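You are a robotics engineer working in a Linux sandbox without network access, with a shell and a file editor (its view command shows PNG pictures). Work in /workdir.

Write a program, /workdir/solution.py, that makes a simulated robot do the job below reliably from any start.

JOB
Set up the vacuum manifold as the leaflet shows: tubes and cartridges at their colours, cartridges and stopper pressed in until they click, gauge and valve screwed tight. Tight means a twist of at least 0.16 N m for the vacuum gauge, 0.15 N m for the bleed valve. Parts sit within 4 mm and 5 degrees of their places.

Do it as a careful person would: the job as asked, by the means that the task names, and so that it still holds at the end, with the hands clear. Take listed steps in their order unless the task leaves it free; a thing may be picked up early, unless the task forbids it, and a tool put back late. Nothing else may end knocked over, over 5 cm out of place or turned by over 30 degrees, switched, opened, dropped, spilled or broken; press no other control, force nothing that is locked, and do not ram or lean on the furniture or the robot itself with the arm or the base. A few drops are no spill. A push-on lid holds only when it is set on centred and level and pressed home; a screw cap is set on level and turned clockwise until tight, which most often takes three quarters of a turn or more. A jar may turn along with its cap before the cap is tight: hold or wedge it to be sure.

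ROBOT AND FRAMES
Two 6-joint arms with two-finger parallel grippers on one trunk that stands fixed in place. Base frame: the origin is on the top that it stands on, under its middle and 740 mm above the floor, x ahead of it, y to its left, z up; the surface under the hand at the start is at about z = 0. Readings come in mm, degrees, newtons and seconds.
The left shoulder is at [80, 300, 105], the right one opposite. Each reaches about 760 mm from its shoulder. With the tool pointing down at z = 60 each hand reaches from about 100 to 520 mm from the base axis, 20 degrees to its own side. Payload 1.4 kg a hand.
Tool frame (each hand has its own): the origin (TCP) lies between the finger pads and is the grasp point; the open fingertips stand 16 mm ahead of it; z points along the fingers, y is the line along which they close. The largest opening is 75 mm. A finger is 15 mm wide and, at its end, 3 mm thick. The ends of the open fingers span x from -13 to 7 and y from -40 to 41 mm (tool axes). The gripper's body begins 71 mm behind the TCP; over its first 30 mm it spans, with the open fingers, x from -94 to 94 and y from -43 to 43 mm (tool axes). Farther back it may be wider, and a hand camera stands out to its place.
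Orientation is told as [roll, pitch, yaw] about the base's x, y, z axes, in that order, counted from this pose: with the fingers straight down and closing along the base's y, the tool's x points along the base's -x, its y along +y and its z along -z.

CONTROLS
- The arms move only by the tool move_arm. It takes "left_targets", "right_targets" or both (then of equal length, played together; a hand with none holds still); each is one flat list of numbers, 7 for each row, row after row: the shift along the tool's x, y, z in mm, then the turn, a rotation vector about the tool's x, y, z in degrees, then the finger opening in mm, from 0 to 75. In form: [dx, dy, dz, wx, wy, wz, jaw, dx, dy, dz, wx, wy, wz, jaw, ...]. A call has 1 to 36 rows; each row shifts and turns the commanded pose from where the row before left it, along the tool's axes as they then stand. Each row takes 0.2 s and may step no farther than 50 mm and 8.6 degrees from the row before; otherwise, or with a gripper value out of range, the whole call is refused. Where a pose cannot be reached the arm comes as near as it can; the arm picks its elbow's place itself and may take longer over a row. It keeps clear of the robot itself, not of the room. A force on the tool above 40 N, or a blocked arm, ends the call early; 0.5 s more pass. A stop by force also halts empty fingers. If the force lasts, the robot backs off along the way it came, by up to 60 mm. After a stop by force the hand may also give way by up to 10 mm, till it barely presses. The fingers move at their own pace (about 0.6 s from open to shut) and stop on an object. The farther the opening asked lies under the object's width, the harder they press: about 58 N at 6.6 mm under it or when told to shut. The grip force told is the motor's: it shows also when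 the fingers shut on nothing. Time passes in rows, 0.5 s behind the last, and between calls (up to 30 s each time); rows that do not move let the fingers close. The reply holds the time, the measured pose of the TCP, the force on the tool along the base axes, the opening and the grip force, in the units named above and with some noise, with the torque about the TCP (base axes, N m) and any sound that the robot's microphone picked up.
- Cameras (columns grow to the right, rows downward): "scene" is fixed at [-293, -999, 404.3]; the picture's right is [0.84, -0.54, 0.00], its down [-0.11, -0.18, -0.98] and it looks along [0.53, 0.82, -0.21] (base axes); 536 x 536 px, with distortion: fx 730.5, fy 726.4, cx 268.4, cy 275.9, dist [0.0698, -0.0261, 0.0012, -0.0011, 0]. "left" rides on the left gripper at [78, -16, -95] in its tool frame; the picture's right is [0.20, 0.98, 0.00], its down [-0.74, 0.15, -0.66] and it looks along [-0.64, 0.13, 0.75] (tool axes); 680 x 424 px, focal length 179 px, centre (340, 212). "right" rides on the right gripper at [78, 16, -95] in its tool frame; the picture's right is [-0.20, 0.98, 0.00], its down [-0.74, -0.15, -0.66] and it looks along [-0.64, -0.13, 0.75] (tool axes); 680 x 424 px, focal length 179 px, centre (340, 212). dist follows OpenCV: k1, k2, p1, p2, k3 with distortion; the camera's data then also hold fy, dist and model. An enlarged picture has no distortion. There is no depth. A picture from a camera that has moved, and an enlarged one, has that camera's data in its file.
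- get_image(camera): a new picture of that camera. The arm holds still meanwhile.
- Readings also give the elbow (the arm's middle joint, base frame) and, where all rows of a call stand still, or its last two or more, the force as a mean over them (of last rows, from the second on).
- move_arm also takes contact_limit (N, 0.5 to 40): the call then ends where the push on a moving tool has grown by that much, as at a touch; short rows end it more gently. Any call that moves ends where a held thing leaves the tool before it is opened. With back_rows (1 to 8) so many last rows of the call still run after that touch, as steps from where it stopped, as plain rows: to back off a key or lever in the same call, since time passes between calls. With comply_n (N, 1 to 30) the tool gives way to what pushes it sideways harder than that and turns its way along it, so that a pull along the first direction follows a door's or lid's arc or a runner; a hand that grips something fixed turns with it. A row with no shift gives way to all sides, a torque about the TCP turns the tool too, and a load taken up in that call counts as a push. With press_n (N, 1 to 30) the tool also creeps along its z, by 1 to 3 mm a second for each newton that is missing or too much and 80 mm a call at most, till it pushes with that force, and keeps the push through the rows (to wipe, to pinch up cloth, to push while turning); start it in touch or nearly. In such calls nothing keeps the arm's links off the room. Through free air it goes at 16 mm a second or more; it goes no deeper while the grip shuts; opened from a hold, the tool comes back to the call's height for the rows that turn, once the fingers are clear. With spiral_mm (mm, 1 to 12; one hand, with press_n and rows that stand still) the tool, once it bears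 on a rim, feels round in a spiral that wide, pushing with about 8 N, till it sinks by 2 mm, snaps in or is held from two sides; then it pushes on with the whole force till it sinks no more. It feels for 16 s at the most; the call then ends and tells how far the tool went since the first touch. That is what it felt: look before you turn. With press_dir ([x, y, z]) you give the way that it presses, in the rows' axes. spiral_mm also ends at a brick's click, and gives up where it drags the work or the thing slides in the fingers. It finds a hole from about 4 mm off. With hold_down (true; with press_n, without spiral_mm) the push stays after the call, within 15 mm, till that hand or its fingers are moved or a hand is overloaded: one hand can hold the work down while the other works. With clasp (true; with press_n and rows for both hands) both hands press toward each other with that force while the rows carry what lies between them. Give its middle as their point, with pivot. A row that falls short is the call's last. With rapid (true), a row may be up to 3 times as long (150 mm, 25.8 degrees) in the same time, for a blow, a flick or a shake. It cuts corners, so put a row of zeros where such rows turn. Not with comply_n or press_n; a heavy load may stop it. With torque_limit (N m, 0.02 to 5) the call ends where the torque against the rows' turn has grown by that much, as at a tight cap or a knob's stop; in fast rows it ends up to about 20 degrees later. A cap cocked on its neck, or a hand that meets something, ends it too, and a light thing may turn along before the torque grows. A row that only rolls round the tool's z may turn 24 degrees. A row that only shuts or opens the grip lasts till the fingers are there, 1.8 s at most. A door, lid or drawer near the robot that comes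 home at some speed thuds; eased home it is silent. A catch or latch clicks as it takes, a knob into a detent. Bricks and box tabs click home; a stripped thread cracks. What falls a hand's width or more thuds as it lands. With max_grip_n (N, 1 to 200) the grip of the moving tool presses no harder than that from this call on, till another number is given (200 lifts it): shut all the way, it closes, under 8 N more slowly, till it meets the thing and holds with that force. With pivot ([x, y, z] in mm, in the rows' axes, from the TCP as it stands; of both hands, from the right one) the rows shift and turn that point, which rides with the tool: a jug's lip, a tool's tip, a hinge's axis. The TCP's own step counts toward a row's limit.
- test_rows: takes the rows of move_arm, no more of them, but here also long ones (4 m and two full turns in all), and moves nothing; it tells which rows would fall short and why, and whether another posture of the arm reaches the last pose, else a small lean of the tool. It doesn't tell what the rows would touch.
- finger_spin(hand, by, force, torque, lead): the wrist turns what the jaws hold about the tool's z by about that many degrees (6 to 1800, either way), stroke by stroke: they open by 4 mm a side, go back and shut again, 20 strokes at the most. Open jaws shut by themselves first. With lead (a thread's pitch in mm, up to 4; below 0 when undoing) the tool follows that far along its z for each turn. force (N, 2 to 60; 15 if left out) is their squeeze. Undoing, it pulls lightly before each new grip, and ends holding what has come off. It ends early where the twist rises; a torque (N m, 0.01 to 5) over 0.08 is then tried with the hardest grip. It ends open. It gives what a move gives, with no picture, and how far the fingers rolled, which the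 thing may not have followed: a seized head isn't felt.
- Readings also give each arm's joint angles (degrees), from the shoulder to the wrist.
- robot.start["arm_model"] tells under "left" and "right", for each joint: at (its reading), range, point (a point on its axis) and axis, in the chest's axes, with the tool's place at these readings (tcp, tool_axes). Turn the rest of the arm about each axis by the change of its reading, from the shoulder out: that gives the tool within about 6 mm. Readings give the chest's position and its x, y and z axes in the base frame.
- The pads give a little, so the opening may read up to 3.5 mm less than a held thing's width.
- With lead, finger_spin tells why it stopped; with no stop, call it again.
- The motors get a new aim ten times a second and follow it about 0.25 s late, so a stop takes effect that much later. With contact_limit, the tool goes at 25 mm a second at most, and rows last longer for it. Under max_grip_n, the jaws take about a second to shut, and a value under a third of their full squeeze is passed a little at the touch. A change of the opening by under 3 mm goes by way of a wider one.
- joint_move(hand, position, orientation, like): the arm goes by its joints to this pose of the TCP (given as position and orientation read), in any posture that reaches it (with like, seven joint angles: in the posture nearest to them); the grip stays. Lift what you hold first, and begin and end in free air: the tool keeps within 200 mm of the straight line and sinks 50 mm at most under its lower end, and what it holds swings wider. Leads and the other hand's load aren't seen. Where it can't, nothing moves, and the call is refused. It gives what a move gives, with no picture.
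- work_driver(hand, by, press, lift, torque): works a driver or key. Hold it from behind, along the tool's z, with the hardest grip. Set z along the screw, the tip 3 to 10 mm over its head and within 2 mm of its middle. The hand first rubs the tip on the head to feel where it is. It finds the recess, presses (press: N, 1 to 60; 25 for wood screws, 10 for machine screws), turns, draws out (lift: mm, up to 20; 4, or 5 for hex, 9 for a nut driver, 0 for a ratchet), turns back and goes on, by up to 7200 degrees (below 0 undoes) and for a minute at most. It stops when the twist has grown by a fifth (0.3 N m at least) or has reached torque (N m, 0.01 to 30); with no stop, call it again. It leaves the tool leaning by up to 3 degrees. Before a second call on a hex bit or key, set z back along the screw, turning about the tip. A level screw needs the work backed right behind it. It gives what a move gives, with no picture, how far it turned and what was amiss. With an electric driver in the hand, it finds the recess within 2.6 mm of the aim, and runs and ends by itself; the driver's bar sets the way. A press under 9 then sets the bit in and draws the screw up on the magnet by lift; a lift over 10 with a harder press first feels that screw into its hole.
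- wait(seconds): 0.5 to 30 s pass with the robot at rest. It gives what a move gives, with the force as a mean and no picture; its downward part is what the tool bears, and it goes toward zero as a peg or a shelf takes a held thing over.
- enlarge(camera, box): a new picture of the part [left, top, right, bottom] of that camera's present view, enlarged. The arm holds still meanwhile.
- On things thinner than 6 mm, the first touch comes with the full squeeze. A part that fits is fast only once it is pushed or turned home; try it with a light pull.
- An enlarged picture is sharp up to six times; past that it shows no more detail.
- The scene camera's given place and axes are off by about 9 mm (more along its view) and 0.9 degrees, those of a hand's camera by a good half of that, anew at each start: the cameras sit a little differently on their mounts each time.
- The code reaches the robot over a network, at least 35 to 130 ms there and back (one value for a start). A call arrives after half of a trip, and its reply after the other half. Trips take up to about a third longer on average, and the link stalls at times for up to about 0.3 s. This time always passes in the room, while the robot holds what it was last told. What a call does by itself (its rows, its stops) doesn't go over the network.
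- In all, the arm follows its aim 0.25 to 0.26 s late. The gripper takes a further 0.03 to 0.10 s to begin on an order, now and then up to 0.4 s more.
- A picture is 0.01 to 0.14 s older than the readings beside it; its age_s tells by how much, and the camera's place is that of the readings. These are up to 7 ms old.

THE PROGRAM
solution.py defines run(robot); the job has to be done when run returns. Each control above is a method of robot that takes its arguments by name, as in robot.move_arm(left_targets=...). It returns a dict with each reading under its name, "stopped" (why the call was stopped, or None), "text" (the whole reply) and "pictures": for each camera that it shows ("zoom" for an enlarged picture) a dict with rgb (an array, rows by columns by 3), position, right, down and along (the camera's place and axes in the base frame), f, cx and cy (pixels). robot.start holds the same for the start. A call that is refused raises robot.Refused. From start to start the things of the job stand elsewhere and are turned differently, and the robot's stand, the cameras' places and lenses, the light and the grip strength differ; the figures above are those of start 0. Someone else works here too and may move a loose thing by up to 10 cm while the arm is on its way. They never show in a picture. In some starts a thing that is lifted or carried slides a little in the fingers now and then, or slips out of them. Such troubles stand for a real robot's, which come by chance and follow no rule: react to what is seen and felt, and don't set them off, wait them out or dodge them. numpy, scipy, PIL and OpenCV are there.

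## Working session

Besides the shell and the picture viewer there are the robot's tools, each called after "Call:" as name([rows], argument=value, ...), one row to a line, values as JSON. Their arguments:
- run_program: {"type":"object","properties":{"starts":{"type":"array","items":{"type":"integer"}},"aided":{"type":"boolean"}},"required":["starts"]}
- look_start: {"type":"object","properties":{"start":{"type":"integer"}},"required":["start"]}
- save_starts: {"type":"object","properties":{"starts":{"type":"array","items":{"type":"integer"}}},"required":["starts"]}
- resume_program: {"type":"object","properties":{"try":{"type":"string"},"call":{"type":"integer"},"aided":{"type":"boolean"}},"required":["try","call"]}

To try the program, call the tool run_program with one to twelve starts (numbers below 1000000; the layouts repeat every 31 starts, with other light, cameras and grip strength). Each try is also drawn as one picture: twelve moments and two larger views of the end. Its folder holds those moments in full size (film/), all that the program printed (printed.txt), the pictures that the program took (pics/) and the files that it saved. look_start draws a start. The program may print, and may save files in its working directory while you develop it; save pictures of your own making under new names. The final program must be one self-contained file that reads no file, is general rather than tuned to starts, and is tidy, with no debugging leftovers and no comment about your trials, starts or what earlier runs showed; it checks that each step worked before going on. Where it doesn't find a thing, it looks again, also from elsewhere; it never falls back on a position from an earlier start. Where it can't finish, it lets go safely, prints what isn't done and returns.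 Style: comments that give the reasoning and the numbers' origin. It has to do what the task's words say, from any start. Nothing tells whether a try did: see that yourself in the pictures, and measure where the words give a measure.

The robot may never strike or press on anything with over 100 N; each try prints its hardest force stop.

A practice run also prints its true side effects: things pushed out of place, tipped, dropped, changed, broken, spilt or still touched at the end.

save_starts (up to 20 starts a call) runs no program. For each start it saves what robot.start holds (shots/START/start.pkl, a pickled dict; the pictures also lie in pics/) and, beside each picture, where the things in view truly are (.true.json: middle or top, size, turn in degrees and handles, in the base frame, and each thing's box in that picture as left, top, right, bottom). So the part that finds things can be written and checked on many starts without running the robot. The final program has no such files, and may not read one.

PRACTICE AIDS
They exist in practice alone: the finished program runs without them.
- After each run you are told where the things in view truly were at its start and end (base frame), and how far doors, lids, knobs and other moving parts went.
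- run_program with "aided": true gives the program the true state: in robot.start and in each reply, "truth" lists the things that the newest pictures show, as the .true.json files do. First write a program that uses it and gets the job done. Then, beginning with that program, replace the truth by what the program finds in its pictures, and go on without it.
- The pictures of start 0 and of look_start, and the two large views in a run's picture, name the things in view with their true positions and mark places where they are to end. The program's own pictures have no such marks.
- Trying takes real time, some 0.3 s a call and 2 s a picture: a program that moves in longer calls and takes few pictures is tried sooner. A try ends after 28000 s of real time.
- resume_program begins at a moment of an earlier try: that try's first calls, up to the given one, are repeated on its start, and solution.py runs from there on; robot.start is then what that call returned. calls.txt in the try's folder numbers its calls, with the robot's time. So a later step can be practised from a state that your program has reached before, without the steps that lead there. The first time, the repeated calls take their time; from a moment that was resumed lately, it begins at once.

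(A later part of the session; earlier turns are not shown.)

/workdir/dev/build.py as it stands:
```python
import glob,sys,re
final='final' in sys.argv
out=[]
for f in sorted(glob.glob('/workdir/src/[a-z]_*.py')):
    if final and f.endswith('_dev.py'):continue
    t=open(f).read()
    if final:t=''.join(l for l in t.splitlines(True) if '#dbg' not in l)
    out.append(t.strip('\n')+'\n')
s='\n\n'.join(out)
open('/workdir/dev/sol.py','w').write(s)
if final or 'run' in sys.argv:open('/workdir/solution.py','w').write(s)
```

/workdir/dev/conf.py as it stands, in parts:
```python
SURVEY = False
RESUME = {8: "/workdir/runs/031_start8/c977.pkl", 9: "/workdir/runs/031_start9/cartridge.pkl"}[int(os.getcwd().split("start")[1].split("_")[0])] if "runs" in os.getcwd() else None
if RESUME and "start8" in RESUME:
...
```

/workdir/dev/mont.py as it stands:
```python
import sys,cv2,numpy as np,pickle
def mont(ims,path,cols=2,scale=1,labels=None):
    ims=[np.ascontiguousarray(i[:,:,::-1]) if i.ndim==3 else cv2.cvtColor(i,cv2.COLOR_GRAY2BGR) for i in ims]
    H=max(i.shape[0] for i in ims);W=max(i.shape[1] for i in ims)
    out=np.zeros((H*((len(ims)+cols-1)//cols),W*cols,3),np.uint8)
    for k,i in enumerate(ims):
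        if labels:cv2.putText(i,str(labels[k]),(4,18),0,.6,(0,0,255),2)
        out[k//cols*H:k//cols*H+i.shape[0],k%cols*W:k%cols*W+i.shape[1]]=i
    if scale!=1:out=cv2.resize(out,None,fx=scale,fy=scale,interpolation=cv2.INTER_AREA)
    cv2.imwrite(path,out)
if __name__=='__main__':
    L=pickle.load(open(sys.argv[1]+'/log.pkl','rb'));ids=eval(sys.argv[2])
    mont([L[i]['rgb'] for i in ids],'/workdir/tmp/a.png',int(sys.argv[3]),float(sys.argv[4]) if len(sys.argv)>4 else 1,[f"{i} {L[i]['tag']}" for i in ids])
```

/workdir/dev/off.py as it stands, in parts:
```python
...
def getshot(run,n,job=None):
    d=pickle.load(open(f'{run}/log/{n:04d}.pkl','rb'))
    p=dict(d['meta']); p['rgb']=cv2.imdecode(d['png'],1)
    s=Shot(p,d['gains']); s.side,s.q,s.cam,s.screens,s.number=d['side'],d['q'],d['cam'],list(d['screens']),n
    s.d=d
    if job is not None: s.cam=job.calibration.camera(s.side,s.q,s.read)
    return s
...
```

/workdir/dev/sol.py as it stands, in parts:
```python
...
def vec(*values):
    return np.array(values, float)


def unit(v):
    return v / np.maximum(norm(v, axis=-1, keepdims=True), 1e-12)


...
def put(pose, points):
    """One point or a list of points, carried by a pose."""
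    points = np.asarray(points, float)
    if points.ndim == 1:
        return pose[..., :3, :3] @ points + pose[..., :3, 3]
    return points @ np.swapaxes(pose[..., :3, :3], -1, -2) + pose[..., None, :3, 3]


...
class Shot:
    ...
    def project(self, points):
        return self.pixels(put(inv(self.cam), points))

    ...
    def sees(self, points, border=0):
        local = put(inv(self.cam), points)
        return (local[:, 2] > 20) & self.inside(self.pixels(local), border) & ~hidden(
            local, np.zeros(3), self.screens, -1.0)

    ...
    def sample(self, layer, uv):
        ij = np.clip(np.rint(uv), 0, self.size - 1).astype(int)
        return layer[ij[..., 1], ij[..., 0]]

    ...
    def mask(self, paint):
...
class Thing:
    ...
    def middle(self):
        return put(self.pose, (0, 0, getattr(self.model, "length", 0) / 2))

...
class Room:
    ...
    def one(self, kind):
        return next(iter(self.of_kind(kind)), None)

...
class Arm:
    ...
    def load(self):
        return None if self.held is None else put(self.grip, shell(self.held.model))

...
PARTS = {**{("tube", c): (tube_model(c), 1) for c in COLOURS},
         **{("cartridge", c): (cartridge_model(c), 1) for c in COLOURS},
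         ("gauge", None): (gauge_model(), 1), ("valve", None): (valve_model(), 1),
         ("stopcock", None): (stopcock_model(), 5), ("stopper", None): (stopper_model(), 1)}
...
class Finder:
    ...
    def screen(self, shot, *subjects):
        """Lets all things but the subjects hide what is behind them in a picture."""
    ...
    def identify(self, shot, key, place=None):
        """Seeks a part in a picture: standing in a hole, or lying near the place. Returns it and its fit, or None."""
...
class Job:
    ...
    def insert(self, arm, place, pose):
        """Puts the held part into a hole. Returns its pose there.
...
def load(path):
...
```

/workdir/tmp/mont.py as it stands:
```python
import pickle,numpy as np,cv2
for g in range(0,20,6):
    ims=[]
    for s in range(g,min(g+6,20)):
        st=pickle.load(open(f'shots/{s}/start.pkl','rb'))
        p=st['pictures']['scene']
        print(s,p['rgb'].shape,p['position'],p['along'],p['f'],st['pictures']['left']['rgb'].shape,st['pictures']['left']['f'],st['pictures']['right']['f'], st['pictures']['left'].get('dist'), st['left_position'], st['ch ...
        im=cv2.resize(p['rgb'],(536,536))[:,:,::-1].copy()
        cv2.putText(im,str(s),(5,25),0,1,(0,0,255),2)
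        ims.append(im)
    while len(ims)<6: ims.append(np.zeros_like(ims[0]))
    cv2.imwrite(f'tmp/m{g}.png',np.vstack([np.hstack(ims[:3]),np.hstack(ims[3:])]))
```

```bash
cd /workdir; sed -n 420,834p src/g_find.py
```

```text
        else:
            holes = [((x, PORT_Y, LID_TOP - 19), 19.0) for x in (PORTS[5:] if kind == "stopper" else PORTS[:5])]
        return [(fixture, fixture.pose @ slide(*tip), depth) for tip, depth in holes]

    def tops(self):
        """The flat tops that a part could lie on, from the highest down: (thing, height)."""
        return sorted(((t, t.pose[2, 3] + top) for kind, top in TOPS.items() for t in self.room.of_kind(kind)),
                      key=lambda pair: -pair[1])

    def support(self, point):
        """Height of what lies under a point."""
        return next((top for thing, top in self.tops()
                     if (abs(put(inv(thing.pose), point))[:2] < thing.model.bulk[0][1][:2]).all()), 0.0)

    def landing(self, shot, uv, height):
        """Where a pixel's sight line is so high above what lies under it."""
        for _, top in self.tops():
            if self.support(shot.on_plane(uv, top + height)) == top:
                return shot.on_plane(uv, top + height)
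        return shot.on_plane(uv, height)

    def seeds(self, shots):
        """Patches like those of the missing parts that no known thing explains: [paint, place, views]."""
        patches = [PARTS[key][0].patch for key in self.missing()]
        known = [put(t.pose, p) for t in self.room.things if t.kind not in LANDMARKS for p in t.model.pieces]
        known += [put(t.pose, corners((x - 13, y - 7, z), (x + 13, y + 7, z + 1))) for t in self.room.things
                  if t.kind in ("lid", "rack") for (x, y, z), _ in t.model.marks]
        fixtures = [put(t.pose, p) for t, _ in self.tops() for p in t.model.pieces]
        seeds = []
        for shot in shots:
            explained, grey = shot.robot | silhouette(shot, known, 3), silhouette(shot, fixtures, 2)
            ground = cv2.blur((shot.mask("table") | grey).astype("f"), (int(shot.f / 6),) * 2)
            for paint in {patch[0] for patch in patches}:
                for uv, area in zip(*shot.blobs(paint, 8, grey if paint in ("black", "white") else None)):
                    place = self.landing(shot, uv, 10)
                    local = put(inv(shot.cam), place)
                    size = area * (local[2] / shot.f) ** 2 * local[2] / norm(local)
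                    if (any(p == paint and 0.3 < size / usual < 2 for p, _, usual in patches)
                            and not shot.sample(explained, uv) and shot.sample(ground, uv) > 0.35
                            and norm(local) < 2.2 * shot.cam[2, 3] and self.room.open_at(place)):
                        same = [s for s in seeds if s[0] == paint and norm(s[1] - place) < 17]
                        if same:
                            same[0][1] += (place - same[0][1]) / (same[0][2] + 1)
                            same[0][2] += 1
                        else:
                            seeds.append([paint, place, 1])
            shot.cache.clear()
        return sorted(seeds, key=lambda s: -s[2])

    def patches(self, shot, model, place, reach):
        """The pixels of the two largest patches of a part's paint that show near a place."""
        uv, area = shot.blobs(model.patch[0], shot.f ** 2 / 54000)
        gaps = norm(shot.on_plane(uv, place[2]) - place, axis=1)
        return [uv[k] for k in np.argsort(-area) if gaps[k] < reach][:2]

    def plausible(self, thing):
        """Whether a new thing is clear of the known ones."""
        return thing.middle[2] > self.support(thing.middle) and all(
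            norm(t.middle - thing.middle) > 10 for t in self.room.things)

    def identify(self, shot, key, place=None):
        """Seeks a part in a picture: standing in a hole, or lying near the place. Returns it and its fit, or None."""
        model, found = PARTS[key][0], []
        for fixture, pose, depth in self.holes(key[0]) + [s for s in self.sockets(*key) if s[0].done]:
            if (self.room.vacant(pose) and shot.sees(put(pose, [(0, 0, model.length * 0.7)]), 10)[0]
                    and paint_score(model, shot, pose) > 0.3):
                found.append((fit_part(model, shot, [pose], 4, seated=True), fixture, depth))
        for uv in self.patches(shot, model, place, 30) if place is not None else ():
            guesses = np.concatenate([spun(model, rest, lambda z: self.landing(shot, uv, z), 30) for rest in model.rests])
            guesses = guesses[np.argsort(-paint_score(model, shot, guesses))[:60 if key[0] == "gauge" else 14]]
            found.append((fit_part(model, shot, guesses, 9, loose=2), None, 0.0))
        for fit, fixture, depth in sorted(found, key=lambda f: -f[0].good - 0.5 * f[0].paint)[:2]:
            self.show(f"{key}", model, shot, fit)  #dbg
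            thing = Thing(key[0], model, fit.pose, key[1])
            thing.seat, thing.depth = fixture, depth
            if convincing(fit, fixture is not None and key[1] is not None) and self.plausible(thing):
                return thing, fit
        return None

    def identify_propped(self, shots, key, place):
        """Seeks a part in any attitude: it may lean on something, or lie on top of it. That takes two pictures."""
        model, fits = PARTS[key][0], []
        skin, bulk = shell(model), [b for t, _ in self.tops() for b in t.bulk()]
        tilts = turn(Y, np.arange(0, 181, 15))
        rests = slide(np.outer(-put(tilts, skin)[..., 2].min(1), Z)) @ tilts
        for first, second in (shots, shots[::-1]):
            guesses = []
            for uv, top in itertools.product(self.patches(first, model, place, 45), {0.0, *(top for _, top in self.tops())}):
                poses = np.concatenate([spun(model, rest, lambda z: first.on_plane(uv, top + z), 24) for rest in rests])
                points = put(poses, skin[::3])
                gaps = bulk_distance(points.reshape(-1, 3), np.zeros(points[..., 0].size), bulk).reshape(len(poses), -1).min(1)
                guesses += list(poses[(gaps > -7) & ((gaps < 4) | (top == 0))])
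            if guesses:
                scores = sum(paint_score(model, shot, np.array(guesses)) for shot in shots)
                guesses = [guesses[k] for k in np.argsort(-scores)[:40]]
            tries = sorted((shifted(model, first, g, 9 * scale_at(first, g), 3) for g in guesses), key=lambda t: -t[0])
            tries = [(score + more, pose) for score, pose in tries[:16] for more, pose in [ranged(model, first, second, pose)]]
            for _, pose in sorted(tries, key=lambda t: -t[0])[:4]:
                fit = refine(model, shots, pose, pose, sigmas(5, 5, 5, 10, 10, 10), rest_axes(model, pose), (10, 8, 6, 4, 3, 2, 2))
                fit.paint = np.mean([paint_score(model, shot, fit.pose) for shot in shots])
                fits.append(fit)
        for fit in sorted(fits, key=lambda f: -f.good - 0.5 * f.paint)[:1]:
            # The two camera places disagree by a millimetre or so: each picture has its own say on the outline.
            fit.good = np.mean([refine(model, [shot], fit.pose, fit.pose, sigmas(1, 1, 1, 1.5, 1.5, 1.5),
                                       rest_axes(model, fit.pose), (4, 3, 2, 2)).good for shot in shots])
            for shot in shots: self.show(f"propped {key}", model, shot, fit)  #dbg
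            thing = Thing(key[0], model, fit.pose, key[1])
            if fit.count * (fit.good - 0.5) > 60 and convincing(fit) and self.plausible(thing):
                return thing, fit
        return None

    def nearest_arm(self, place):
        return min([a for a in self.arms if a.held is None] or self.arms, key=lambda a: norm(place - arm_base(a.side)))

    def close_up(self, points, before, along, fixture=None):
        """An enlarged picture of the points, taken along about that line and from another side than before; or None."""
        arm = self.nearest_arm(points.mean(0))
        ray = points.mean(0) - (arm.tool @ arm.eye)[:3, 3]
        if before or self.in_view(arm, points) < 1 or norm(ray) > 340 or angle_between(ray, along) > 30:
            try:
                self.look_at(arm, points, 220, before, along)
            except Trouble:
                return None
        if fixture is not None:  # measured from the same posture, its holes are where they show
            self.check_large(arm, fixture, 12)
        before.append((arm.tool @ arm.eye)[:3, 3])
        return self.screen(arm.zoom(points, 5))

    def search_holes(self, fixture, place, keys, spread, views):
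        """Looks for the missing parts among keys in a fixture's holes. Their bands show from the front, not from above."""
        points, before = place + corners((-spread, -spread, 0), (spread, spread, 15)), []
        for _ in range(views):
            shot = self.close_up(points, before, unit(X - Z), fixture) if set(keys) & set(self.missing()) else None
            for key in keys if shot else ():
                shot.pale = 0.55 if fixture.seat else 1.0
                found = self.identify(shot, key) if key in self.missing() else None
                self.room.things += found[:1] if found else ()

    def search_place(self, place, keys, views):
        """Looks for one of the parts among keys that lies at a place. Next to a large thing it may not lie flat."""
        points, before, shots, best = place + corners((-60, -60, 0), (60, 60, 15)), [], [], []
        cramped = bulk_distance(place[None], np.zeros(1), [b for t in self.room.things if t.kind in LANDMARKS
                                                           for b in t.bulk()], 100)[0] < 35
        for _ in range(max(views, 2 * cramped)):
            shots += filter(None, [self.close_up(points, before, -Z)])
            for key in keys if shots else ():
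                best += filter(None, [self.identify(shots[-1], key, place)])
                if len(shots) > 1 and not any(fit.good > 0.8 for _, fit in best):
                    best += filter(None, [self.identify_propped(shots[-2:], key, place)])
                if any(fit.good > 0.8 for _, fit in best):
                    break
            if any(fit.good > 0.8 or not cramped or len(shots) > 1 for _, fit in best):
                break
        self.room.things += [thing for thing, _ in sorted(best, key=lambda pair: (0.5 - pair[1].good) * pair[1].count)[:1]]

    def follow_seeds(self, shots, views):
        """Looks closely at each patch that could be a missing part."""
        for paint, place, count in self.seeds(shots):
            keys = [key for key in self.missing() if PARTS[key][0].patch[0] == paint]
            taken = bulk_distance(place[None], np.zeros(1), [b for t in self.room.things if t.kind not in LANDMARKS
                                                             for b in t.bulk()])[0] < 4
            if keys and not taken and min(norm(place - arm_base(a.side)) for a in self.arms) < 740:
                say("seed", paint, place.round(), count)  #dbg
                self.search_place(place, keys[::-1], views)

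    def find_parts(self, shots, views):
        """Looks into the fixtures' holes, then at each patch that could be a missing part."""
        for kinds, height in ((("tube",), 80), (("cartridge",), 55), (("gauge", "valve"), 30)):
            holes = [hole for kind in kinds for hole in self.holes(kind)]
            if holes:
                self.search_holes(holes[0][0], np.mean([pose[:3, 3] for _, pose, _ in holes], 0) + height * Z,
                                  [key for key in PARTS if key[0] in kinds], 100, views + (kinds[0] == "tube"))
        self.room.chart(self.overview)
        self.follow_seeds(shots, views)

    def find_all(self):
        """Surveys the table until everything is found, each time from more sides."""
        tiles = []
        for views in (1, 2, 3):
            tiles += self.sweep() if self.overview else self.survey()
            if self.room.one("tank") is None and self.calibration.sightings:
                self.acquaint(self.room.things)
                self.recalibrate(self.overview)
                self.room.chart(self.overview)
                self.find_tank()
                self.acquaint(self.room.of_kind("tank"), 560)
                self.recalibrate(self.overview + tiles)
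            self.find_parts(tiles, views)
            self.recalibrate(self.overview)
            self.room.chart(self.overview)
            if not self.missing() and all(self.room.one(kind) for kind in LANDMARKS):
                return
            print("missing", self.missing(), [k for k in LANDMARKS if not self.room.one(k)])  #dbg

    # Things that have been moved or dropped

    def look_again(self, thing):
        """Looks at a thing's place from up to two other sides. Returns whether it is there."""
        arm = self.nearest_arm(thing.middle)
        before, large = [(arm.tool @ arm.eye)[:3, 3]], thing.kind in LANDMARKS
        points = put(thing.pose, np.vstack(thing.model.pieces)[::3])
        for _ in range(2):
            try:
                self.look_at(arm, points, 260 if large else 190, before, -Z if thing.seat is None else unit(X - 1.5 * Z))
            except Trouble:
                break
            before.append((arm.tool @ arm.eye)[:3, 3])
            if self.check(arm, thing, 12):
                thing.fresh = True
                return True
        return False

    def look_around(self, place, before):
        """A picture of all within 140 mm of a place, from a new side."""
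        arm, points = self.nearest_arm(place), place + corners((-140, -140, 0), (140, 140, 1))
        self.look_at(arm, place + (points - place) * 0.7, 300, before)
        shot = arm.zoom(points, 0)
        shot.robot = arm.robot_mask(shot)
        before.append(shot.cam[:3, 3])
        return arm, shot

    def search_large(self, thing):
        """Finds a large thing again by its marks."""
        before, tank = [], self.room.one("tank")
        for _ in range(3):
            arm, shot = self.look_around(thing.middle * (1, 1, 0), before)
            for seat, z in ((None, 0.0), (tank, IN_TANK[thing.kind])):
                for guess in poses_from_marks(thing.model, shot, z):
                    fit = fit_landmark(thing.model, shot, guess, 10)
                    if fit.good > 0.6 and (seat is None or norm(fit.pose[:2, 3] - tank.pose[:2, 3]) < 40):
                        self.relocate(thing, levelled(fit.pose, z))
                        thing.landmark, thing.seat, thing.depth = None, seat, seat and TANK_TOP - z or 0.0
                        if self.check_large(arm, thing) or self.look_again(thing):
                            return self.room.chart(self.overview + [shot])

    def refind(self, thing, dropped):
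        """Finds a thing again: at its place, around it, then anywhere."""
        seat = thing.seat
        if seat is not None and seat.kind != "tank" and not self.look_again(seat):
            self.search_large(seat)
        if not dropped and self.look_again(thing):
            return self.acquaint([thing], 560)
        if thing.kind == "tank":
            self.room.things.remove(thing)
            self.overview = []
            self.find_all()
            self.room.things += [thing] * (self.room.one("tank") is None)
            return None
        if thing.kind in LANDMARKS:
            self.search_large(thing)
            thing.done &= thing.seat is not None
            return self.follow_rack()
        self.room.things.remove(thing)
        place, key, before = thing.middle * (1, 1, 0), (thing.kind, thing.colour), []
        place[2] = self.support(place) + 10
        for fixture, pose, _ in self.holes(thing.kind) + self.sockets(*key):
            if norm(pose[:2, 3] - thing.pose[:2, 3]) < 12:  # it may have slid into the hole under it
                self.search_holes(fixture, put(pose, (0, 0, thing.model.length - 20)), [key], 40, 2)
        for views in (1, 2):
            if key in self.missing():
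                self.search_place(place, [key], views)
            if key in self.missing():
                with contextlib.suppress(Trouble):
                    self.follow_seeds([self.look_around(place, before)[1]], views)
        if key in self.missing():
            self.find_all()

    # Things that are being worked with

    def check_large(self, arm, thing, slack=6.0):
        """Measures a large thing anew from where the hand is. Returns its fit, or None if it does not show there."""
        seen = self.sight(arm, thing, slack)
        if not seen:
            return None
        shot, fit = seen
        if thing.landmark is not None and norm(put(fit.pose, fit.points) - put(thing.pose, fit.points), axis=1).mean() < 5:
            self.calibration.add(shot, thing.landmark, fit)
            residual = self.recalibrate()[-1]
            say("   residual", residual.round(1))  #dbg
            if residual < 6.5:
                return fit
            self.calibration.sightings.pop()
        if fit.count > 0.25 * sum(map(len, thing.model.points)):  # it has been moved
            height = thing.pose[2, 3] if thing.landmark is None else self.calibration.heights[thing.landmark]
            say("   anew", thing.name, fit.pose[:3, 3] - thing.pose[:3, 3])  #dbg
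            self.relocate(thing, levelled(fit.pose, height))
            self.register(thing, height)
            self.calibration.add(shot, thing.landmark, fit)
            self.follow_rack()
        self.recalibrate()
        return fit

    def touched(self, thing):
        """The fixtures that a loose part lies against."""
        points = put(thing.pose, shell(thing.model, 5))
        return [t for t in self.room.things if t.kind in ("block", "stand") and thing.seat is None
                and thing.kind not in LANDMARKS and bulk_distance(points, np.zeros(len(points)), t.bulk()).min() < 5]

    def came_along(self, arm, fixture):
        """Whether a fixture has risen with the part that was lifted off it: by 9 mm, that tips it by 3 degrees or more."""
        shot = self.screen(arm.zoom(bounds(fixture.model, fixture.pose), 10), fixture)
        fit = fit_landmark(fixture.model, shot, fixture.pose, 8)
        self.show("along " + fixture.name, fixture.model, shot, fit)  #dbg
        rise = put(fit.pose @ inv(fixture.pose), arm.held.middle)[2] - arm.held.middle[2]
        say("   along", round(rise, 1), angle_between(fit.pose[:3, 2], Z).round(1))  #dbg
        return fit.count > 60 and fit.good > 0.6 and rise > 4 and angle_between(fit.pose[:3, 2], Z) > 1.8

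    def follow_rack(self):
        """The rack in the tank shows better than the tank does: if it has been moved by more than its play, so has that."""
        tank, rack = self.room.one("tank"), self.room.one("rack")
        if rack is not None and rack.done and norm(rack.pose[:2, 3] - tank.pose[:2, 3]) > 12:
            tank.pose = levelled(rack.pose, 0)
            self.register(tank, 0.0)

    def check(self, arm, thing, slack=6.0):
        """Measures a resting thing anew from where the hand is. Returns whether it is still there."""
        if thing.kind in LANDMARKS:
            return bool(self.check_large(arm, thing, slack))
        seated = thing.seat is not None and bool(self.check_large(arm, thing.seat, slack))
        shot = self.screen(arm.zoom(bounds(thing.model, thing.pose), slack + 6), thing)
        guesses, banded = [thing.pose], seated and thing.colour is not None
        shot.pale = 0.55 if thing.seat is not None and thing.colour else 1.0
        if thing.seat is None and abs(thing.pose[2, 2]) < 0.8:
            axes = rest_axes(thing.model, thing.pose)
            guesses += [axes @ turn(Z, a) @ inv(axes) @ thing.pose for a in (-7, 7)]
        elif thing.kind == "stopcock":
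            guesses += [thing.pose @ turn(Z, a) for a in (-9, 9)]
        fit = fit_part(thing.model, shot, guesses, slack, 2.0, seated)
        if thing.kind == "stopcock":
            poses = fit.pose @ turn(Z, vec(0, 180))
            evidence = [lever_evidence(thing.model, shot, pose) for pose in poses]
            say("   lever", np.round(evidence, 1), "yaw", round(heading(fit.pose[:3, 0]), 1))  #dbg
            fit.pose = poses[int(evidence[1] > evidence[0] + 1)]
            fit.paint = max(fit.paint, float(paint_score(thing.model, shot, fit.pose)))
        self.show(thing.name, thing.model, shot, fit)  #dbg
        there = convincing(fit, banded, expected=True)
        if there:
            say("   moved by", fit.pose[:3, 3] - thing.pose[:3, 3], "tilt", angle_between(fit.pose[:3, 2], thing.pose[:3, 2]).round(1))  #dbg
            thing.pose = fit.pose
        return there

    def check_grip(self, arm, shot=None):
        """Measures how the held thing sits in the fingers. Returns whether it shows there.

        Fits that agree are averaged; one that tells of a slip has to be clearly the better one.
        """
        thing, tool, point = arm.held, arm.tool, arm.choice.point
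        if arm.choice.makeshift:
            return False
        shot = shot or self.screen(arm.zoom(bounds(thing.model, tool @ arm.grip), 8), thing)
        # The pads fix it along y; it can slide along them and swing between them.
        axes, before, fits = tool @ slide(point), tool @ arm.grips[0], []
        large = thing.kind in LANDMARKS
        spread = sigmas(1.2, 0.5, 1.2, 1, 3, 4) if large else sigmas(1.2, 0.5, 1.2, 1, 0.9, 1.5)

        def change(fit):
            box = bounds(thing.model, EYE)
            return norm(put(fit.pose, box) - put(tool @ arm.grip, box), axis=1).max() * bool(arm.grips[1:])

        def worth(fit):
            """A swing shows at the tip, and hardly anywhere else."""
            return (fit.good * min(fit.count / 100, 1) + 0.35 * fit.tip * (not large) - min(0.02 * change(fit), 0.12)
                    - np.dot((0.004, 0.012), np.minimum(distance(fit.pose, before), (10, 6))))

        for swings, slips, count in (((0, -1.7, 1.7, -3.5, 3.5, -5.5, 5.5), (0,), 7),
                                     ((0, -3, 3, -7, 7, -11, 11, -16, 16, -21, 21, -27, 27, -34, 34), (0, 3, -3, -7, -12), 6)):
            guesses = [axes @ turn(Y, a) @ inv(axes) @ before @ slide(0, 0, d) for a in swings for d in slips]
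            tries = sorted((shifted(thing.model, shot, g, 8) + (g,) for g in guesses), key=lambda t: -t[0])
            fits += [refine(thing.model, [shot], start, guess, spread, axes, (6, 4, 3, 2, 2))
                     for _, start, guess in [(0, tool @ arm.grip, tool @ arm.grip)] + tries[:count]]
            best = max(fits, key=worth)
            if best.good > 0.7 and (large or best.tip > 0.4):
                break
        self.show("held " + thing.name, thing.model, shot, best)  #dbg
        if best.count < 25 or best.good < 0.5:
            return False
        delta = log6(slide(-point) @ inv(tool) @ best.pose @ inv(arm.grip) @ slide(point))  #dbg
        say("   grip changed", delta[:3], np.degrees(delta[3:]), "t", round(best.tip, 2), "tip", best.pose[:3, 3] - put(tool, arm.grip[:3, 3]), "SLIP" * int(change(best) > 3))  #dbg
        seen = inv(tool) @ best.pose
        arm.grips = [seen, seen] if change(best) > 3 else arm.grips + [seen]
        arm.grip = seen @ exp6(log6(inv(seen) @ np.array(arm.grips[1:])).mean(0))
        thing.pose = tool @ arm.grip
        return True

    def take_aim(self, arm, seat, pose):
        """Measures the held part and its hole in one close picture. Returns the pose as it shows there."""
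        thing = arm.held
        under = [t for t in self.room.of_kind("stopcock")
                 if thing.kind == "cartridge" and t.seat is seat and norm(t.pose[:2, 3] - pose[:2, 3]) < 6]
        points = np.vstack([bounds(thing.model, thing.pose), put(pose, corners((-25, -25, -25 * len(under)), (25, 25, 0)))])
        shot = self.screen(arm.zoom(points, 6), thing, seat, *under)
        self.check_grip(arm, shot)
        shot.screens += [hull(put(inv(shot.cam) @ thing.pose, piece)) for piece in thing.model.pieces]
        fit = refine(seat.model, [shot], seat.pose, seat.pose, sigmas(1, 1, 0.7, 0.25, 0.25, 0.4), reaches=(6, 4, 3, 2, 2))
        if fit.good < 0.8:  # it is farther off than that fit reaches
            start = shifted(seat.model, shot, seat.pose, 7 * shot.f / norm(pose[:3, 3] - shot.cam[:3, 3]))[1]
            other = refine(seat.model, [shot], start, seat.pose, sigmas(2.5, 2.5, 1.5, 0.5, 0.5, 1))
            fit = other if other.good > fit.good + 0.04 else fit
        self.show("aim " + seat.name, seat.model, shot, fit)  #dbg
        if fit.count > 40 and fit.good < 0.45:
            raise Lost(seat, "does not show under the " + thing.name)
        seen = fit.pose @ inv(seat.pose) @ pose if fit.good > 0.6 else pose
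        say("   aim changed", seen[:3, 3] - pose[:3, 3])  #dbg
        shot.screens += [planes @ inv(seat.pose) @ shot.cam for planes in seat.model.solids]
        for stopcock in under:  # it stands a little loosely in its port
            guess = frame(stopcock.pose[:3, :3], seen[:3, 3] - SOCKET * Z)
            start = shifted(stopcock.model, shot, guess, 4, 1)[1]
            fit = refine(stopcock.model, [shot], start, guess, sigmas(0.6, 0.6, 0.4, 0.4, 0.4, 3), reaches=(4, 3, 2, 2))
            self.show("aim stopcock", stopcock.model, shot, fit)  #dbg
            say("   socket changed", put(fit.pose, SOCKET * Z) - seen[:3, 3])  #dbg
            if fit.count > 40 and fit.good < 0.4:
                raise Lost(stopcock, "does not show under the " + thing.name)
            if fit.count > 20 and fit.good > 0.55:
                seen = frame(seen[:3, :3], put(fit.pose, SOCKET * Z))
        return seen
```

```bash
cd /workdir; cat src/c_parts.py; cat /tmp/w/t32.py; sed -n 272,298p src/j_job.py
```

```text
# ---------------------------------------------------------------------------------------------
# The things of the job. All sizes were measured on the parts, from enlarged pictures.
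# Large things have their origin under their middle, x along their length and the labels at -y.
# Slim parts have it at the tip that goes in first, with z up their axis.

PORTS = vec(-85, -51, -17, 17, 51, 85)  # x of the lid's ports; the rack's holes lie under the first five
PORT_Y = -19.0
TANK_TOP = 120.0
IN_TANK = {"rack": 7.5, "lid": 115.0}  # the heights of their undersides there
LID_LIP, LID_TOP = 6.0, 18.0
RACK_TOP, RACK_FLOOR = 61.5, 3.0
BLOCK_TOP, STAND_TOP, STAND_FLOOR = 24.0, 36.0, 4.0
STAND_HOLES = vec(-88, -44, 0, 44, 88)
SOCKET = 41.0  # how far a cartridge's tip is above that of the stopcock in which it sits
THREADS = {"gauge": (-76, 24), "valve": (76, 24)}  # in the lid
POCKETS = {"gauge": (-45, 24.3), "valve": (45, 24.3)}  # in the block
LEVER = np.array([(0, -9.3, z) for z in (23.5, 36, 37.5, 39, 40.5)])  # points on a stopcock's lever


def rack_model():
    m = Model(2.5)
    m.box((-100, -41, RACK_TOP - 2.5), (100, 41, RACK_TOP))
    m.box((-97, -41, 16), (97, 41, 18.5), edges=False)
    for lo, hi in ((-100, -97), (97, 100)):
        m.box((lo, -41, 0), (hi, 41, RACK_TOP - 2.5), edges=False)
    for x, y in itertools.product((-100, 100), (-41, 41)):
        m.line((x, y, 0), (x, y, RACK_TOP), 3)
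    m.cone(RACK_TOP, 104.4, 8.65, rims=(1, 1), place=slide(0, 14, 0))
    m.marks = [((x, -34.25, RACK_TOP), colour) for x, colour in zip(PORTS, COLOURS)]
    for x in PORTS[:5]:
        m.ring(slide(x, PORT_Y, 0), RACK_TOP, 8.6)
        m.rectangle(x, -34.25, RACK_TOP, 21.3, 8.4)
    m.bulk = [(slide(0, 0, RACK_TOP / 2), vec(100, 41, RACK_TOP / 2), 0.0), m.bulk[-1]]
    return m


def lid_model():
    m = Model(3.0)
    m.box((-114, -54, LID_LIP), (114, 54, LID_TOP))
    m.box((-25.3, 8.5, LID_TOP), (25.3, 21.5, 43), edges=False)
    m.gap = 1.6
    for x, y, radius in [(x, PORT_Y, 3.3) for x in PORTS] + [(*THREADS["gauge"], 5.25), (*THREADS["valve"], 4.2)]:
        m.ring(slide(x, y, 0), LID_TOP, radius)
    m.gap = 2.2
    m.marks = [((x, -45.1, LID_TOP), colour) for x, colour in zip(PORTS, COLOURS)]
    for x in PORTS[:5]:
        m.rectangle(x, -45.1, LID_TOP, 21.5, 9.3)
    return m


def tank_model():
    """Of the clear tank only the outer contour shows reliably, and that faintly. Its corners are round."""
    m = Model(3.0, faint=1.0)
    for z in (0, TANK_TOP):
        m.rectangle(0, 0, z, 222, 102, trim=10)
    for x, y in itertools.product((-104, 104), (-44, 44)):
        m.cone(0, TANK_TOP, 7, rims=(0, 0), place=slide(x, y, 0), opaque=False)
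    m.contour, m.bulk = [hull(np.vstack(m.pieces))], []
    for s in (1, -1):
        m.box((-111, s * 47.5 - 3.5, 0), (111, s * 47.5 + 3.5, TANK_TOP), edges=False, opaque=False)
        m.box((s * 107.5 - 3.5, -51, 0), (s * 107.5 + 3.5, 51, TANK_TOP), edges=False, opaque=False)
    return m


def block_model():
    """The flat block in which gauge and valve come."""
    m = Model(3.0)
    m.box((-118, -48, 0), (118, 48, BLOCK_TOP))
    m.gap = 1.2
    m.marks = [((x, -28, BLOCK_TOP), "black") for x in range(-100, 101, 40)]
    for (x, y, z), _ in m.marks:
        m.ring(slide(x, y, 0), z, 3.5)
    return m


def stand_model():
    """The stand with the tubes in its back row and cartridges in its front row."""
    m = Model(3.0)
    m.box((-108, -44, 0), (108, 44, STAND_TOP))
    m.gap = 1.8
    for x, y in itertools.product(STAND_HOLES, (-24, 24)):
        m.ring(slide(x, y, 0), STAND_TOP, 8.3)
    m.marks = [((x, 24, 89), None) for x in STAND_HOLES]  # the tubes' bands, in any order
    return m


def slim(m, length, rests, patch, small=(0.004, 0.012)):
    """rests: the ways in which the part lies, as (tip height, tilt, roll).

    patch: paint, z and area (mm2) of the patch by which it is first spotted.
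    """
    m.length, m.patch, m.small = length, patch, small
    m.rests = [slide(0, 0, z) @ turn(Y, tilt) @ turn(Z, roll) for z, tilt, roll in rests]
    return m


def tube_model(colour):
    m = Model(1.2)
    m.cone(0, 8, 4, 8, rims=(0, 0), opaque=False)
    m.cones, m.bowls = [], [(vec(0, 0, 8), 8)]
    m.cone(8, 75.2, 8, rims=(0, 0), opaque=False)
    m.cone(75.2, 95.2, 8.05, paint=colour)
    m.cone(95.2, 99.7, 8, rims=(0, 1), opaque=False)
    return slim(m, 100, [(8, 90, 0)], (colour, 85, 320), (0.002, 0.01))


def cartridge_model(colour):
    m = Model(1.0)
    m.cone(0, 1.5, 1.5, 2.1, rims=(1, 0))
    m.cone(1.5, 8, 2.1, rims=(0, 0))
    m.cone(8, 11, 4.8, 7.75, rims=(1, 0))
    m.cone(11, 28, 7.75, rims=(0, 0), paint="white")
    m.cone(28, 48, 7.75, rims=(0, 0))
    m.cone(48, 70, 7.85, paint=colour)
    m.cone(70, 74, 7.75, rims=(0, 0))
    m.cone(74, 76, 10.4, rims=(1, 1))
    return slim(m, 76, [(7.3, 87.6, 0)], (colour, 59, 340))


def stopcock_model():
    """The lever is on the -y end of the cross barrel."""
    m = Model(0.9)
    m.cone(0, 4.7, 1.7, 3.2, rims=(1, 0))
    m.cone(4.7, 19, 3.2, rims=(0, 1), paint="white")
    m.cone(19, 48, 6.52, rims=(1, 0), paint="white")
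    m.cone(48, 49, 6.52, 5.5, rims=(0, 1))
    m.gap = 0.5
    m.ring(EYE, 49, 2.3)  # the dark socket shows best of all
    m.gap = 0.9
    m.cone(-11, 11, 4.5, place=slide(0, 0, 30) @ turn(X, -90))
    m.box((-1.3, -11, 22.5), (1.3, -7.2, 42), edges=False)
    m.spots(LEVER, (0, 0, 0), "orange", 1)
    return slim(m, 49, [(6.5, 90, roll) for roll in (-10, 10, 170, 190)], ("white", 30, 480), (0.005, 0.007))


def stopper_model():
    m = Model(0.9, layer="dark")
    m.cone(0, 4.7, 1.7, 3.2, rims=(1, 0))
    m.cone(4.7, 19, 3.2, rims=(0, 0), paint="black")
    m.cone(19, 40, 7.4, paint="black")
    m.spots(corners((-4, -4, 40), (4, 4, 40)), Z, "black", 1)
    return slim(m, 40, [(7.4, 90, 0)], ("black", 26, 460), (0.0, 0.03))


def valve_model():
    m = Model(1.0, layer="brass")
    m.cone(0, 1.8, 3.0, 3.9, rims=(1, 0))
    m.cone(1.8, 10, 3.9, rims=(0, 0))
    m.cone(10, 24, 7.0, rims=(1, 0), paint="yellow")
    m.cone(24, 41, 12.8, paint="yellow")
    m.cone(41, 54, 4.2, rims=(0, 0), paint="yellow")
    m.cone(54, 60, 4.5, 3.5, rims=(0, 1))
    m.spots(corners((-7, -7, 41), (7, 7, 41)), Z, "yellow", 3)
    return slim(m, 60, [(12.9, 90, 0), (0, 0, 0)], ("yellow", 32, 800), (0.008, 0.015))


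def gauge_model():
    m = Model(1.0)
    m.cone(0, 1, 3.8, 4.8, rims=(1, 0))
    m.cone(1, 10, 4.8, rims=(0, 0))
    m.cone(10, 29.9, 7.7, rims=(0, 0))
    m.cone(29.9, 32, 18.9, 21)
    m.cone(32, 51.7, 21, rims=(0, 0), paint="black")
    m.ring(EYE, 51.7, 18.95)  # the white dial
    m.spots(put(turn(Z, np.arange(0, 360, 30)), (11, 0, 51.7)), Z, "white", 2)
    m.spots(put(turn(Z, np.arange(0, 360, 30)), (16, 0, 29.9)), -Z, "black", 2)
    return slim(m, 52, [(21, 90, 0), (52.5, 180, 0), (3.8, 62.4, 0), (0, 0, 0)], ("black", 42, 1200), (0.0, 0.012))


def finger_model(side):
    """Outline of the fully open fingers, in the frame of the nominal camera."""
    m, back = Model(0.8), inv(nominal_camera(side))
    for s in (1, -1):
        inner = [(5, 0, 16.5), (-4, 0, 16.5)], [(-8.5, 0, 13), (-19.4, 0, 0), (-26.7, 0, -11), (-34.8, 0, -22)]
        outer = [(7, 2.5, 12), (6.8, 6.55, -10)], [(7.6, 8.3, -17), (8.1, 17.4, -40)]
        tip = [(6.3, 0.2, 15.5), (6.3, 2.2, 15.5)]
        for chain in (*inner, *outer, tip):
            m.gap = 0.25 if chain is tip else 0.8
            ends = put(back, [(x, s * (37.5 + y), z) for x, y, z in chain])
            for a, b in zip(ends, ends[1:]):
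                m.line(a, b, 0.3)
    return m


# A finger is a wedge: at each z it reaches from x = 7 back to the given x, with the given thickness.
FINGER = [(16, -5, 2.7), (-5, -24, 6), (-14, -32, 7.5), (-22, -42, 11), (-30, -62, 15), (-38, -96, 19), (-56, -96, 22)]
PALM = (-96, -43, -100), (8, 43, -55)


def hand_pieces(opening):
    """Corners of the convex pieces that the gripper is made of, in the tool frame."""
    pieces = [np.array([(x, s * (opening / 2 + y), z) for z, back, thick in FINGER[a:b]
                        for x in (7, back) for y in (0, thick)], float)
              for s in (1, -1) for a, b in ((0, 3), (2, 5), (4, 7))]
    return pieces + [corners(*PALM), corners((-75, -30, -200), (-13, 30, -100))]
import sys; sys.path.insert(0,'/workdir/dev')
from off import *
import os,re,time
os.chdir('/tmp/w/fake')
seen=set()
for run in sorted(glob.glob('/workdir/runs/02[4-9]_*')+glob.glob('/workdir/runs/03*'))[::-1]:
    st=run.split('start')[1]
    if not os.path.exists(run+'/found.pkl') or int(st)%31 in seen: continue
    L=[re.match(r"\[\d+\]\s+fit (\d+) \('gauge', None\) g([\d.]+) n\d+ p[\d.]+ \[(.*)\]",l) for l in open(run+'/say.txt')]
    L=[m for m in L if m and float(m.group(2))>0.62]
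    if not L: continue
    seen.add(int(st)%31)
    job=load(run+'/found.pkl')[0]; F=job.finder
    g=job.room.one('gauge')
    job.room.things=[t for t in job.room.things if t.kind!='gauge']
    for m in L[:1]:
        s=F.screen(getshot(run,int(m.group(1)),job)); got=[]
        F.show=lambda name,model,shot,fit: got.append(fit)
        r=F.identify(s,('gauge',None),None if g is None or g.seat else vec(*g.middle[:2],10))
        print(run[-11:],m.group(1),'was',m.group(2),'seat' if g and g.seat else '',bool(r),[(round(float(f.good),2),round(f.paint,2),int(angle_between(f.pose[:3,2],Z))) for f in got])
        arm.line(slide(0, 0, place.depth + LIFT) @ pose @ inv(arm.grip), 10.0)
        raise Trouble(f"the {thing.name} does not go into its hole")

    def ease_in(self, arm, place, pose):
        """Brings the rack or the lid into the tank's mouth, which leaves it only a millimetre or two.

        Its near corner dips in first, well inside; then it is drawn against both walls and levelled.
        """
        signs = np.sign(put(inv(pose), arm_base(arm.side))[:2])
        corner = np.r_[signs * (100, 41), 0]

        def tool_at(inward, depth, lean):
            tilt = turn(X, -signs[1] * 5 * lean, corner) @ turn(Y, signs[0] * 2 * lean, corner)
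            return pose @ slide(*(-signs * inward), place.depth - depth) @ tilt @ inv(arm.grip)

        for inward in (5, 8, 3):
            arm.creep([tool_at(inward, depth, 1) for depth in (-10, -6, -2)])
            for args in ((inward, 3.5, 1), (-5, 3.5, 1), (-5, 4, 0.5), (-4, 4.5, 0)):
                arm.step(tool_at(*args))
            if arm.held.kind == "lid":
                if arm.step(tool_at(0, place.depth + 2, 0))[2] < 4:
                    return
            elif arm.step(tool_at(-2, 11, 0))[2] < 4.5 and self.sink(arm, pose, place.depth - 11, 0):
                return
            say("   BLOCKED")  #dbg
            arm.line(tool_at(0, -LIFT, 0), 10.0)
            self.finder.check_grip(arm)
```

```bash
cd /workdir; grep -n "def paint_score" -A32 src/b_vision.py; grep -n "def spots" -A10 src/b_vision.py;  grep -n "def cone" -A28 src/b_vision.py; grep -n "def mask" -A32 src/b_vision.py; sed -n 212,232p src/j_job.py
```

```text
317:def paint_score(model, shot, poses):
318-    """For each pose, how well the spots of the model that face the camera show their paints (0..1)."""
319-    total = weights = 0
320-    for points, normals, paint, weight in model.paints:
321-        world = put(poses, points)
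322-        facing = (unit(shot.cam[:3, 3] - world) * (put(poses, points + normals) - world)).sum(-1)
323-        seen = shot.sees(world.reshape(-1, 3)).reshape(world.shape[:-1]) & ((facing > 0.2) | ~normals.any(1))
324-        total = total + weight * (shot.sample(shot.mask(paint), shot.project(world)) & seen).sum(-1) / np.maximum(
325-            seen.sum(-1), 3)
326-        weights = weights + weight * np.minimum(seen.sum(-1) / 3, 1)
327-    return total / np.maximum(weights, 1.5)
189:    def spots(self, points, normal, paint, weight):
190-        self.paints.append((np.array(points, float), np.tile(vec(*normal), (len(points), 1)), paint, weight))
191-
192-    def edges(self, eye):
193-        """The edge points seen from the eye and their directions, with the cones' silhouettes."""
194-        points, tangents = list(self.points), list(self.tangents)
195-        for place, z0, z1, r0, r1 in self.cones:
196-            e, slope = put(inv(place), eye), (r1 - r0) / (z1 - z0)
197-            cosine = (r0 + slope * (e[2] - z0)) / math.hypot(e[0], e[1])
198-            if abs(cosine) < 1:
199-                count = max(2, int((z1 - z0) / self.gap))
173:    def cone(self, z0, z1, r0, r1=None, rims=(1, 1), place=EYE, opaque=True, paint=None):
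174-        r1 = r0 if r1 is None else r1
175-        self.cones.append((place, z0, z1, r0, r1))
176-        a = np.arange(12) * np.pi / 6
177-        self.piece(put(place, np.vstack([np.c_[r * np.cos(a), r * np.sin(a), 0 * a + z]
178-                                         for r, z in ((r0, z0), (r1, z1))])), opaque)
179-        radius = max(r0, r1)
180-        self.bulk.append((place @ slide(0, 0, (z0 + z1) / 2), vec(radius, radius, (z1 - z0) / 2), radius))
181-        for drawn, z, r in zip(rims, (z0, z1), (r0, r1)):
182-            if drawn:
183-                self.ring(place, z, r)
184-        if paint:
185-            normals = np.repeat(np.c_[np.cos(a), np.sin(a), 0 * a], 3, 0)
186-            spots = normals * r0 * 0.9 + np.outer(np.tile(np.linspace(z0, z1, 5)[1:-1], 12), Z)
187-            self.paints.append((put(place, spots), normals @ place[:3, :3].T, paint, 1 if paint == "white" else 3))
188-
189-    def spots(self, points, normal, paint, weight):
190-        self.paints.append((np.array(points, float), np.tile(vec(*normal), (len(points), 1)), paint, weight))
191-
192-    def edges(self, eye):
193-        """The edge points seen from the eye and their directions, with the cones' silhouettes."""
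194-        points, tangents = list(self.points), list(self.tangents)
195-        for place, z0, z1, r0, r1 in self.cones:
196-            e, slope = put(inv(place), eye), (r1 - r0) / (z1 - z0)
197-            cosine = (r0 + slope * (e[2] - z0)) / math.hypot(e[0], e[1])
198-            if abs(cosine) < 1:
199-                count = max(2, int((z1 - z0) / self.gap))
200-                z = z0 + (z1 - z0) * (np.arange(count) + 0.5) / count
201-                for a in math.atan2(e[1], e[0]) + vec(1, -1) * math.acos(cosine):
79:    def mask(self, paint):
80-        def make():
81-            hue, saturation = self.hsv[..., 0], self.hsv[..., 1]
82-            if paint in PAINTS:
83-                middle, width, least = PAINTS[paint]
84-                return (abs(wrap(hue - middle)) < width) & (saturation > least * self.pale) & (self.hsv[..., 2] > 40)
85-            if paint == "table":
86-                return (abs(hue - 210) < 22) & (saturation > 0.13) & (saturation < 0.58) & (self.hsv[..., 2] > 45)
87-            if paint == "bare":  # shiny things mirror the table's colour, but are not as even
88-                grey = np.log(self.image.mean(2) + 4)
89-                slope = np.hypot(*(cv2.Sobel(grey, -1, a, 1 - a, scale=1 / 8) for a in (1, 0)))
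90-                return cv2.morphologyEx((self.mask("table") & (slope < 0.04)).astype("u1"), cv2.MORPH_OPEN,
91-                                        np.ones((6, 6), "u1")) > 0
92-            if paint == "white":
93-                return (saturation < 0.17) & (self.shade > 1.12)
94-            return (abs(self.blueness) < 0.14) & (self.shade < 0.78)
95-        return self.cached(paint, make)
96-
97-    def layer(self, name):
98-        """What edges are sought in. For ribbed parts it is a matte, in which the ribs vanish."""
99-        def make():
100-            if name == "brass":
101-                matte = np.clip(0.15 - self.blueness / 0.7, 0, 1)
102-            else:
103-                matte = np.clip(np.maximum((self.blueness - 0.05) / 0.15, (self.shade - 0.7) / 0.3), 0, 1)
104-            return np.repeat(cv2.GaussianBlur(120 * matte, (0, 0), 0.8)[..., None], 3, 2).astype("f")
105-        return self.image if name == "rgb" else self.cached(name, make)
106-
107-    def edge_maps(self, name, step, faint=0.06):
108-        """Edge evidence (0..1) in eight directions, at every step-th pixel."""
109-        def make():
110-            small = cv2.resize(cv2.GaussianBlur(self.layer(name), (0, 0), 0.4 * step), None,
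111-                               fx=1 / step, fy=1 / step, interpolation=cv2.INTER_AREA)
    def wiggle(self, arm, pose, height):
        """Circles and twists a thing that has caught on a rim, bearing lightly on it. Returns whether it went in."""
        phase = np.linspace(0, 4 * np.pi, 21)
        radius = (4 if arm.held.kind == "tube" else 2.5) * np.sin(phase / 4)
        twist = np.sin(1.5 * phase) * (1 if arm.held.kind in LANDMARKS else 7)
        poses = slide(np.c_[radius * np.cos(phase), radius * np.sin(phase), 0 * phase + height - 1]) @ pose @ turn(Z, twist)
        arm.send(arm.braced(poses @ inv(arm.grip), 2.5))
        say("   wiggled", arm.held.pose[:3, 3] - pose[:3, 3] - height * Z)  #dbg
        return arm.held.pose[2, 3] - pose[2, 3] < height - 2.2

    def press_home(self, arm, pose):
        """Pushes ever harder, and no further than to the click. Returns whether the tip is in its socket.

        Once it is, it must not be drawn out again: a cartridge would take the stopcock along.
        """
        thing, above = arm.held, 0.0
        for height, force in PRESSES[thing.kind == "stopper":]:
            if arm.clicked:
                break
            above = height + arm.push(slide(0, 0, height) @ pose @ inv(arm.grip), force)[2]
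            if not arm.clicked and (above < -5 or above > 5 and force >= 9):  # beside the socket, or on its rim
```

```bash
cd /workdir; python3 dev/fits.py 031_start9 "110" 2>&1 | tail -5; cat dev/fits.py | head -40; cat src/z_dev.py
```

```text
import sys,cv2,glob,numpy as np
run=sys.argv[1]; fs=[]
for a in sys.argv[2:]:
    n,_,key=a.partition(':')
    fs+=[f for f in sorted(glob.glob(f'/workdir/runs/{run}/fit/{int(n):04d}_*')) if key in f.split('/')[-1]]
ims=[cv2.resize(cv2.imread(f),(680,424)) for f in fs]
if len(ims)%2: ims.append(ims[0]*0)
cv2.imwrite('/tmp/w/m.png',np.vstack([np.hstack(ims[i:i+2]) for i in range(0,len(ims),2)]))
import resource, traceback


def resume(robot, path):
    job, DEV["calls"], DEV["n"] = load(path)
    for a in job.arms:
        a.robot = robot
    return job


def _skip(job, thing, trouble):
    if "no grip takes" in str(trouble) and len(thing.tried) > 1:
        print(DEV["calls"], "SKIP", trouble, thing.middle.round())
        dump(job, f"skip{DEV['calls']}", False)
        if thing.kind in ("rack", "lid"):
            raise Trouble("skip")
        thing.done = True
        return True


def _mark(job, thing):
    if thing.done and not any(not t.done for k in STEPS if thing.kind in k for t in job.room.things if t.kind in k):
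        dump(job, thing.kind if thing.kind in ("rack", "tube", "lid", "cartridge") else "screws" if thing.kind in THREADS else "cocks", False)
    elif not any(a.held for a in job.arms):
        dump(job, f"c{DEV['calls']}", False, light=True)


def _cap(job):
    troubles = open("say.txt", "a+"); troubles.seek(0); troubles = troubles.read().count("TROUBLE")
    if DEV["calls"] > CAP[0] or troubles > CAP[1]:
        raise Trouble(f"dev cap: {DEV['calls']} calls, {troubles} troubles")


def _contact(job, arm, pose):
    thing = arm.held
    if thing.kind in LANDMARKS: return
    seat = job.room.one("lid")
    shot = arm.zoom(np.vstack([put(thing.pose, corners((-14, -14, -4), (14, 14, 20)))]), 2)
    job.finder.screen(shot, thing, seat)
    job.finder.show("contact " + thing.name, thing.model, shot, refine(thing.model, [shot], thing.pose, thing.pose, sigmas(.01, .01, .01, .01, .01, .01), reaches=(2,)))
    say("   contact at", thing.pose[:3, 3] - pose[:3, 3], "toward", unit(((arm.tool @ arm.eye)[:3, 3] - thing.pose[:3, 3]) * (1, 1, 0)).round(2).tolist(), "tilt", thing.pose[:2, 2] * 57.3)


CAP = 1800, 12
DEV.update(contact=_contact, skip=_skip, mark=_mark, cap=_cap)
exec(open("/workdir/dev/conf.py").read())


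def run(robot):
    robot = Counted(robot)
    job = None
    try:
        if RESUME:
            job = resume(robot, RESUME)
        else:
            job = Job(robot)
            job.prepare()
            dump(job, "found")
        if not SURVEY:
            job.assemble()
    except (Trouble, robot.Refused) as trouble:
        print("stopped:", trouble)
    except Exception:
        traceback.print_exc(file=sys.stdout)
    dump(job, "end")
    if not SURVEY:
        job.withdraw()
        print("not done:", job.undone(), "rss", resource.getrusage(0).ru_maxrss // 1000)
```

View /tmp/w/m.png

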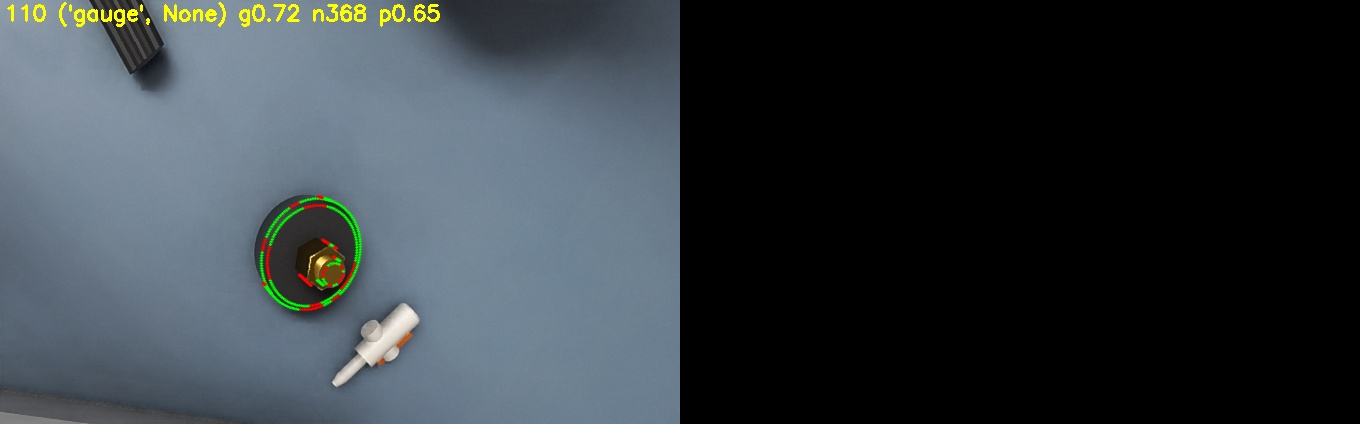

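```bash
cd /workdir; cat > /tmp/w/t33.py <<'E'
import sys; sys.path.insert(0,'/workdir/dev')
from off import *
import os
os.chdir('/tmp/w/fake')
run='/workdir/runs/031_start9'
job=load(run+'/found.pkl')[0]; F=job.finder
g=job.room.one('gauge')
job.room.things=[t for t in job.room.things if t.kind!='gauge']
s=F.screen(getshot(run,110,job)); got=[]
F.show=lambda name,model,shot,fit: got.append(fit)
r=F.identify(s,('gauge',None),vec(*g.middle[:2],10))
m=PARTS['gauge',None][0]; p=got[0].pose
for pts,nn,paint,w in m.paints:
    wd=put(p,pts); facing=(unit(s.cam[:3,3]-wd)*(put(p,pts+nn)-wd)).sum(-1)
    seen=s.sees(wd)&(facing>0.2); uv=s.project(wd)[seen]
    print(paint,w,seen.sum(),s.sample(s.mask(paint),uv).astype(int),s.sample(s.blueness,uv).round(2),s.sample(s.shade,uv).round(2))
E
python3 dev/build.py >/dev/null; python3 /tmp/w/t33.py
```

```text
black 3 6 [1 0 0 1 0 0] [0.1 0.2 0.2 0.1 0.2 0.2] [0.5 0.5 0.5 0.6 0.5 0.5]
white 2 0 [] [] []
black 2 12 [1 1 1 1 0 1 1 1 1 1 1 1] [ 0.   0.   0.   0.  -0.3  0.   0.   0.   0.   0.   0.   0. ] [0.4 0.4 0.4 0.4 0.8 0.3 0.4 0.4 0.4 0.4 0.4 0.4]
```

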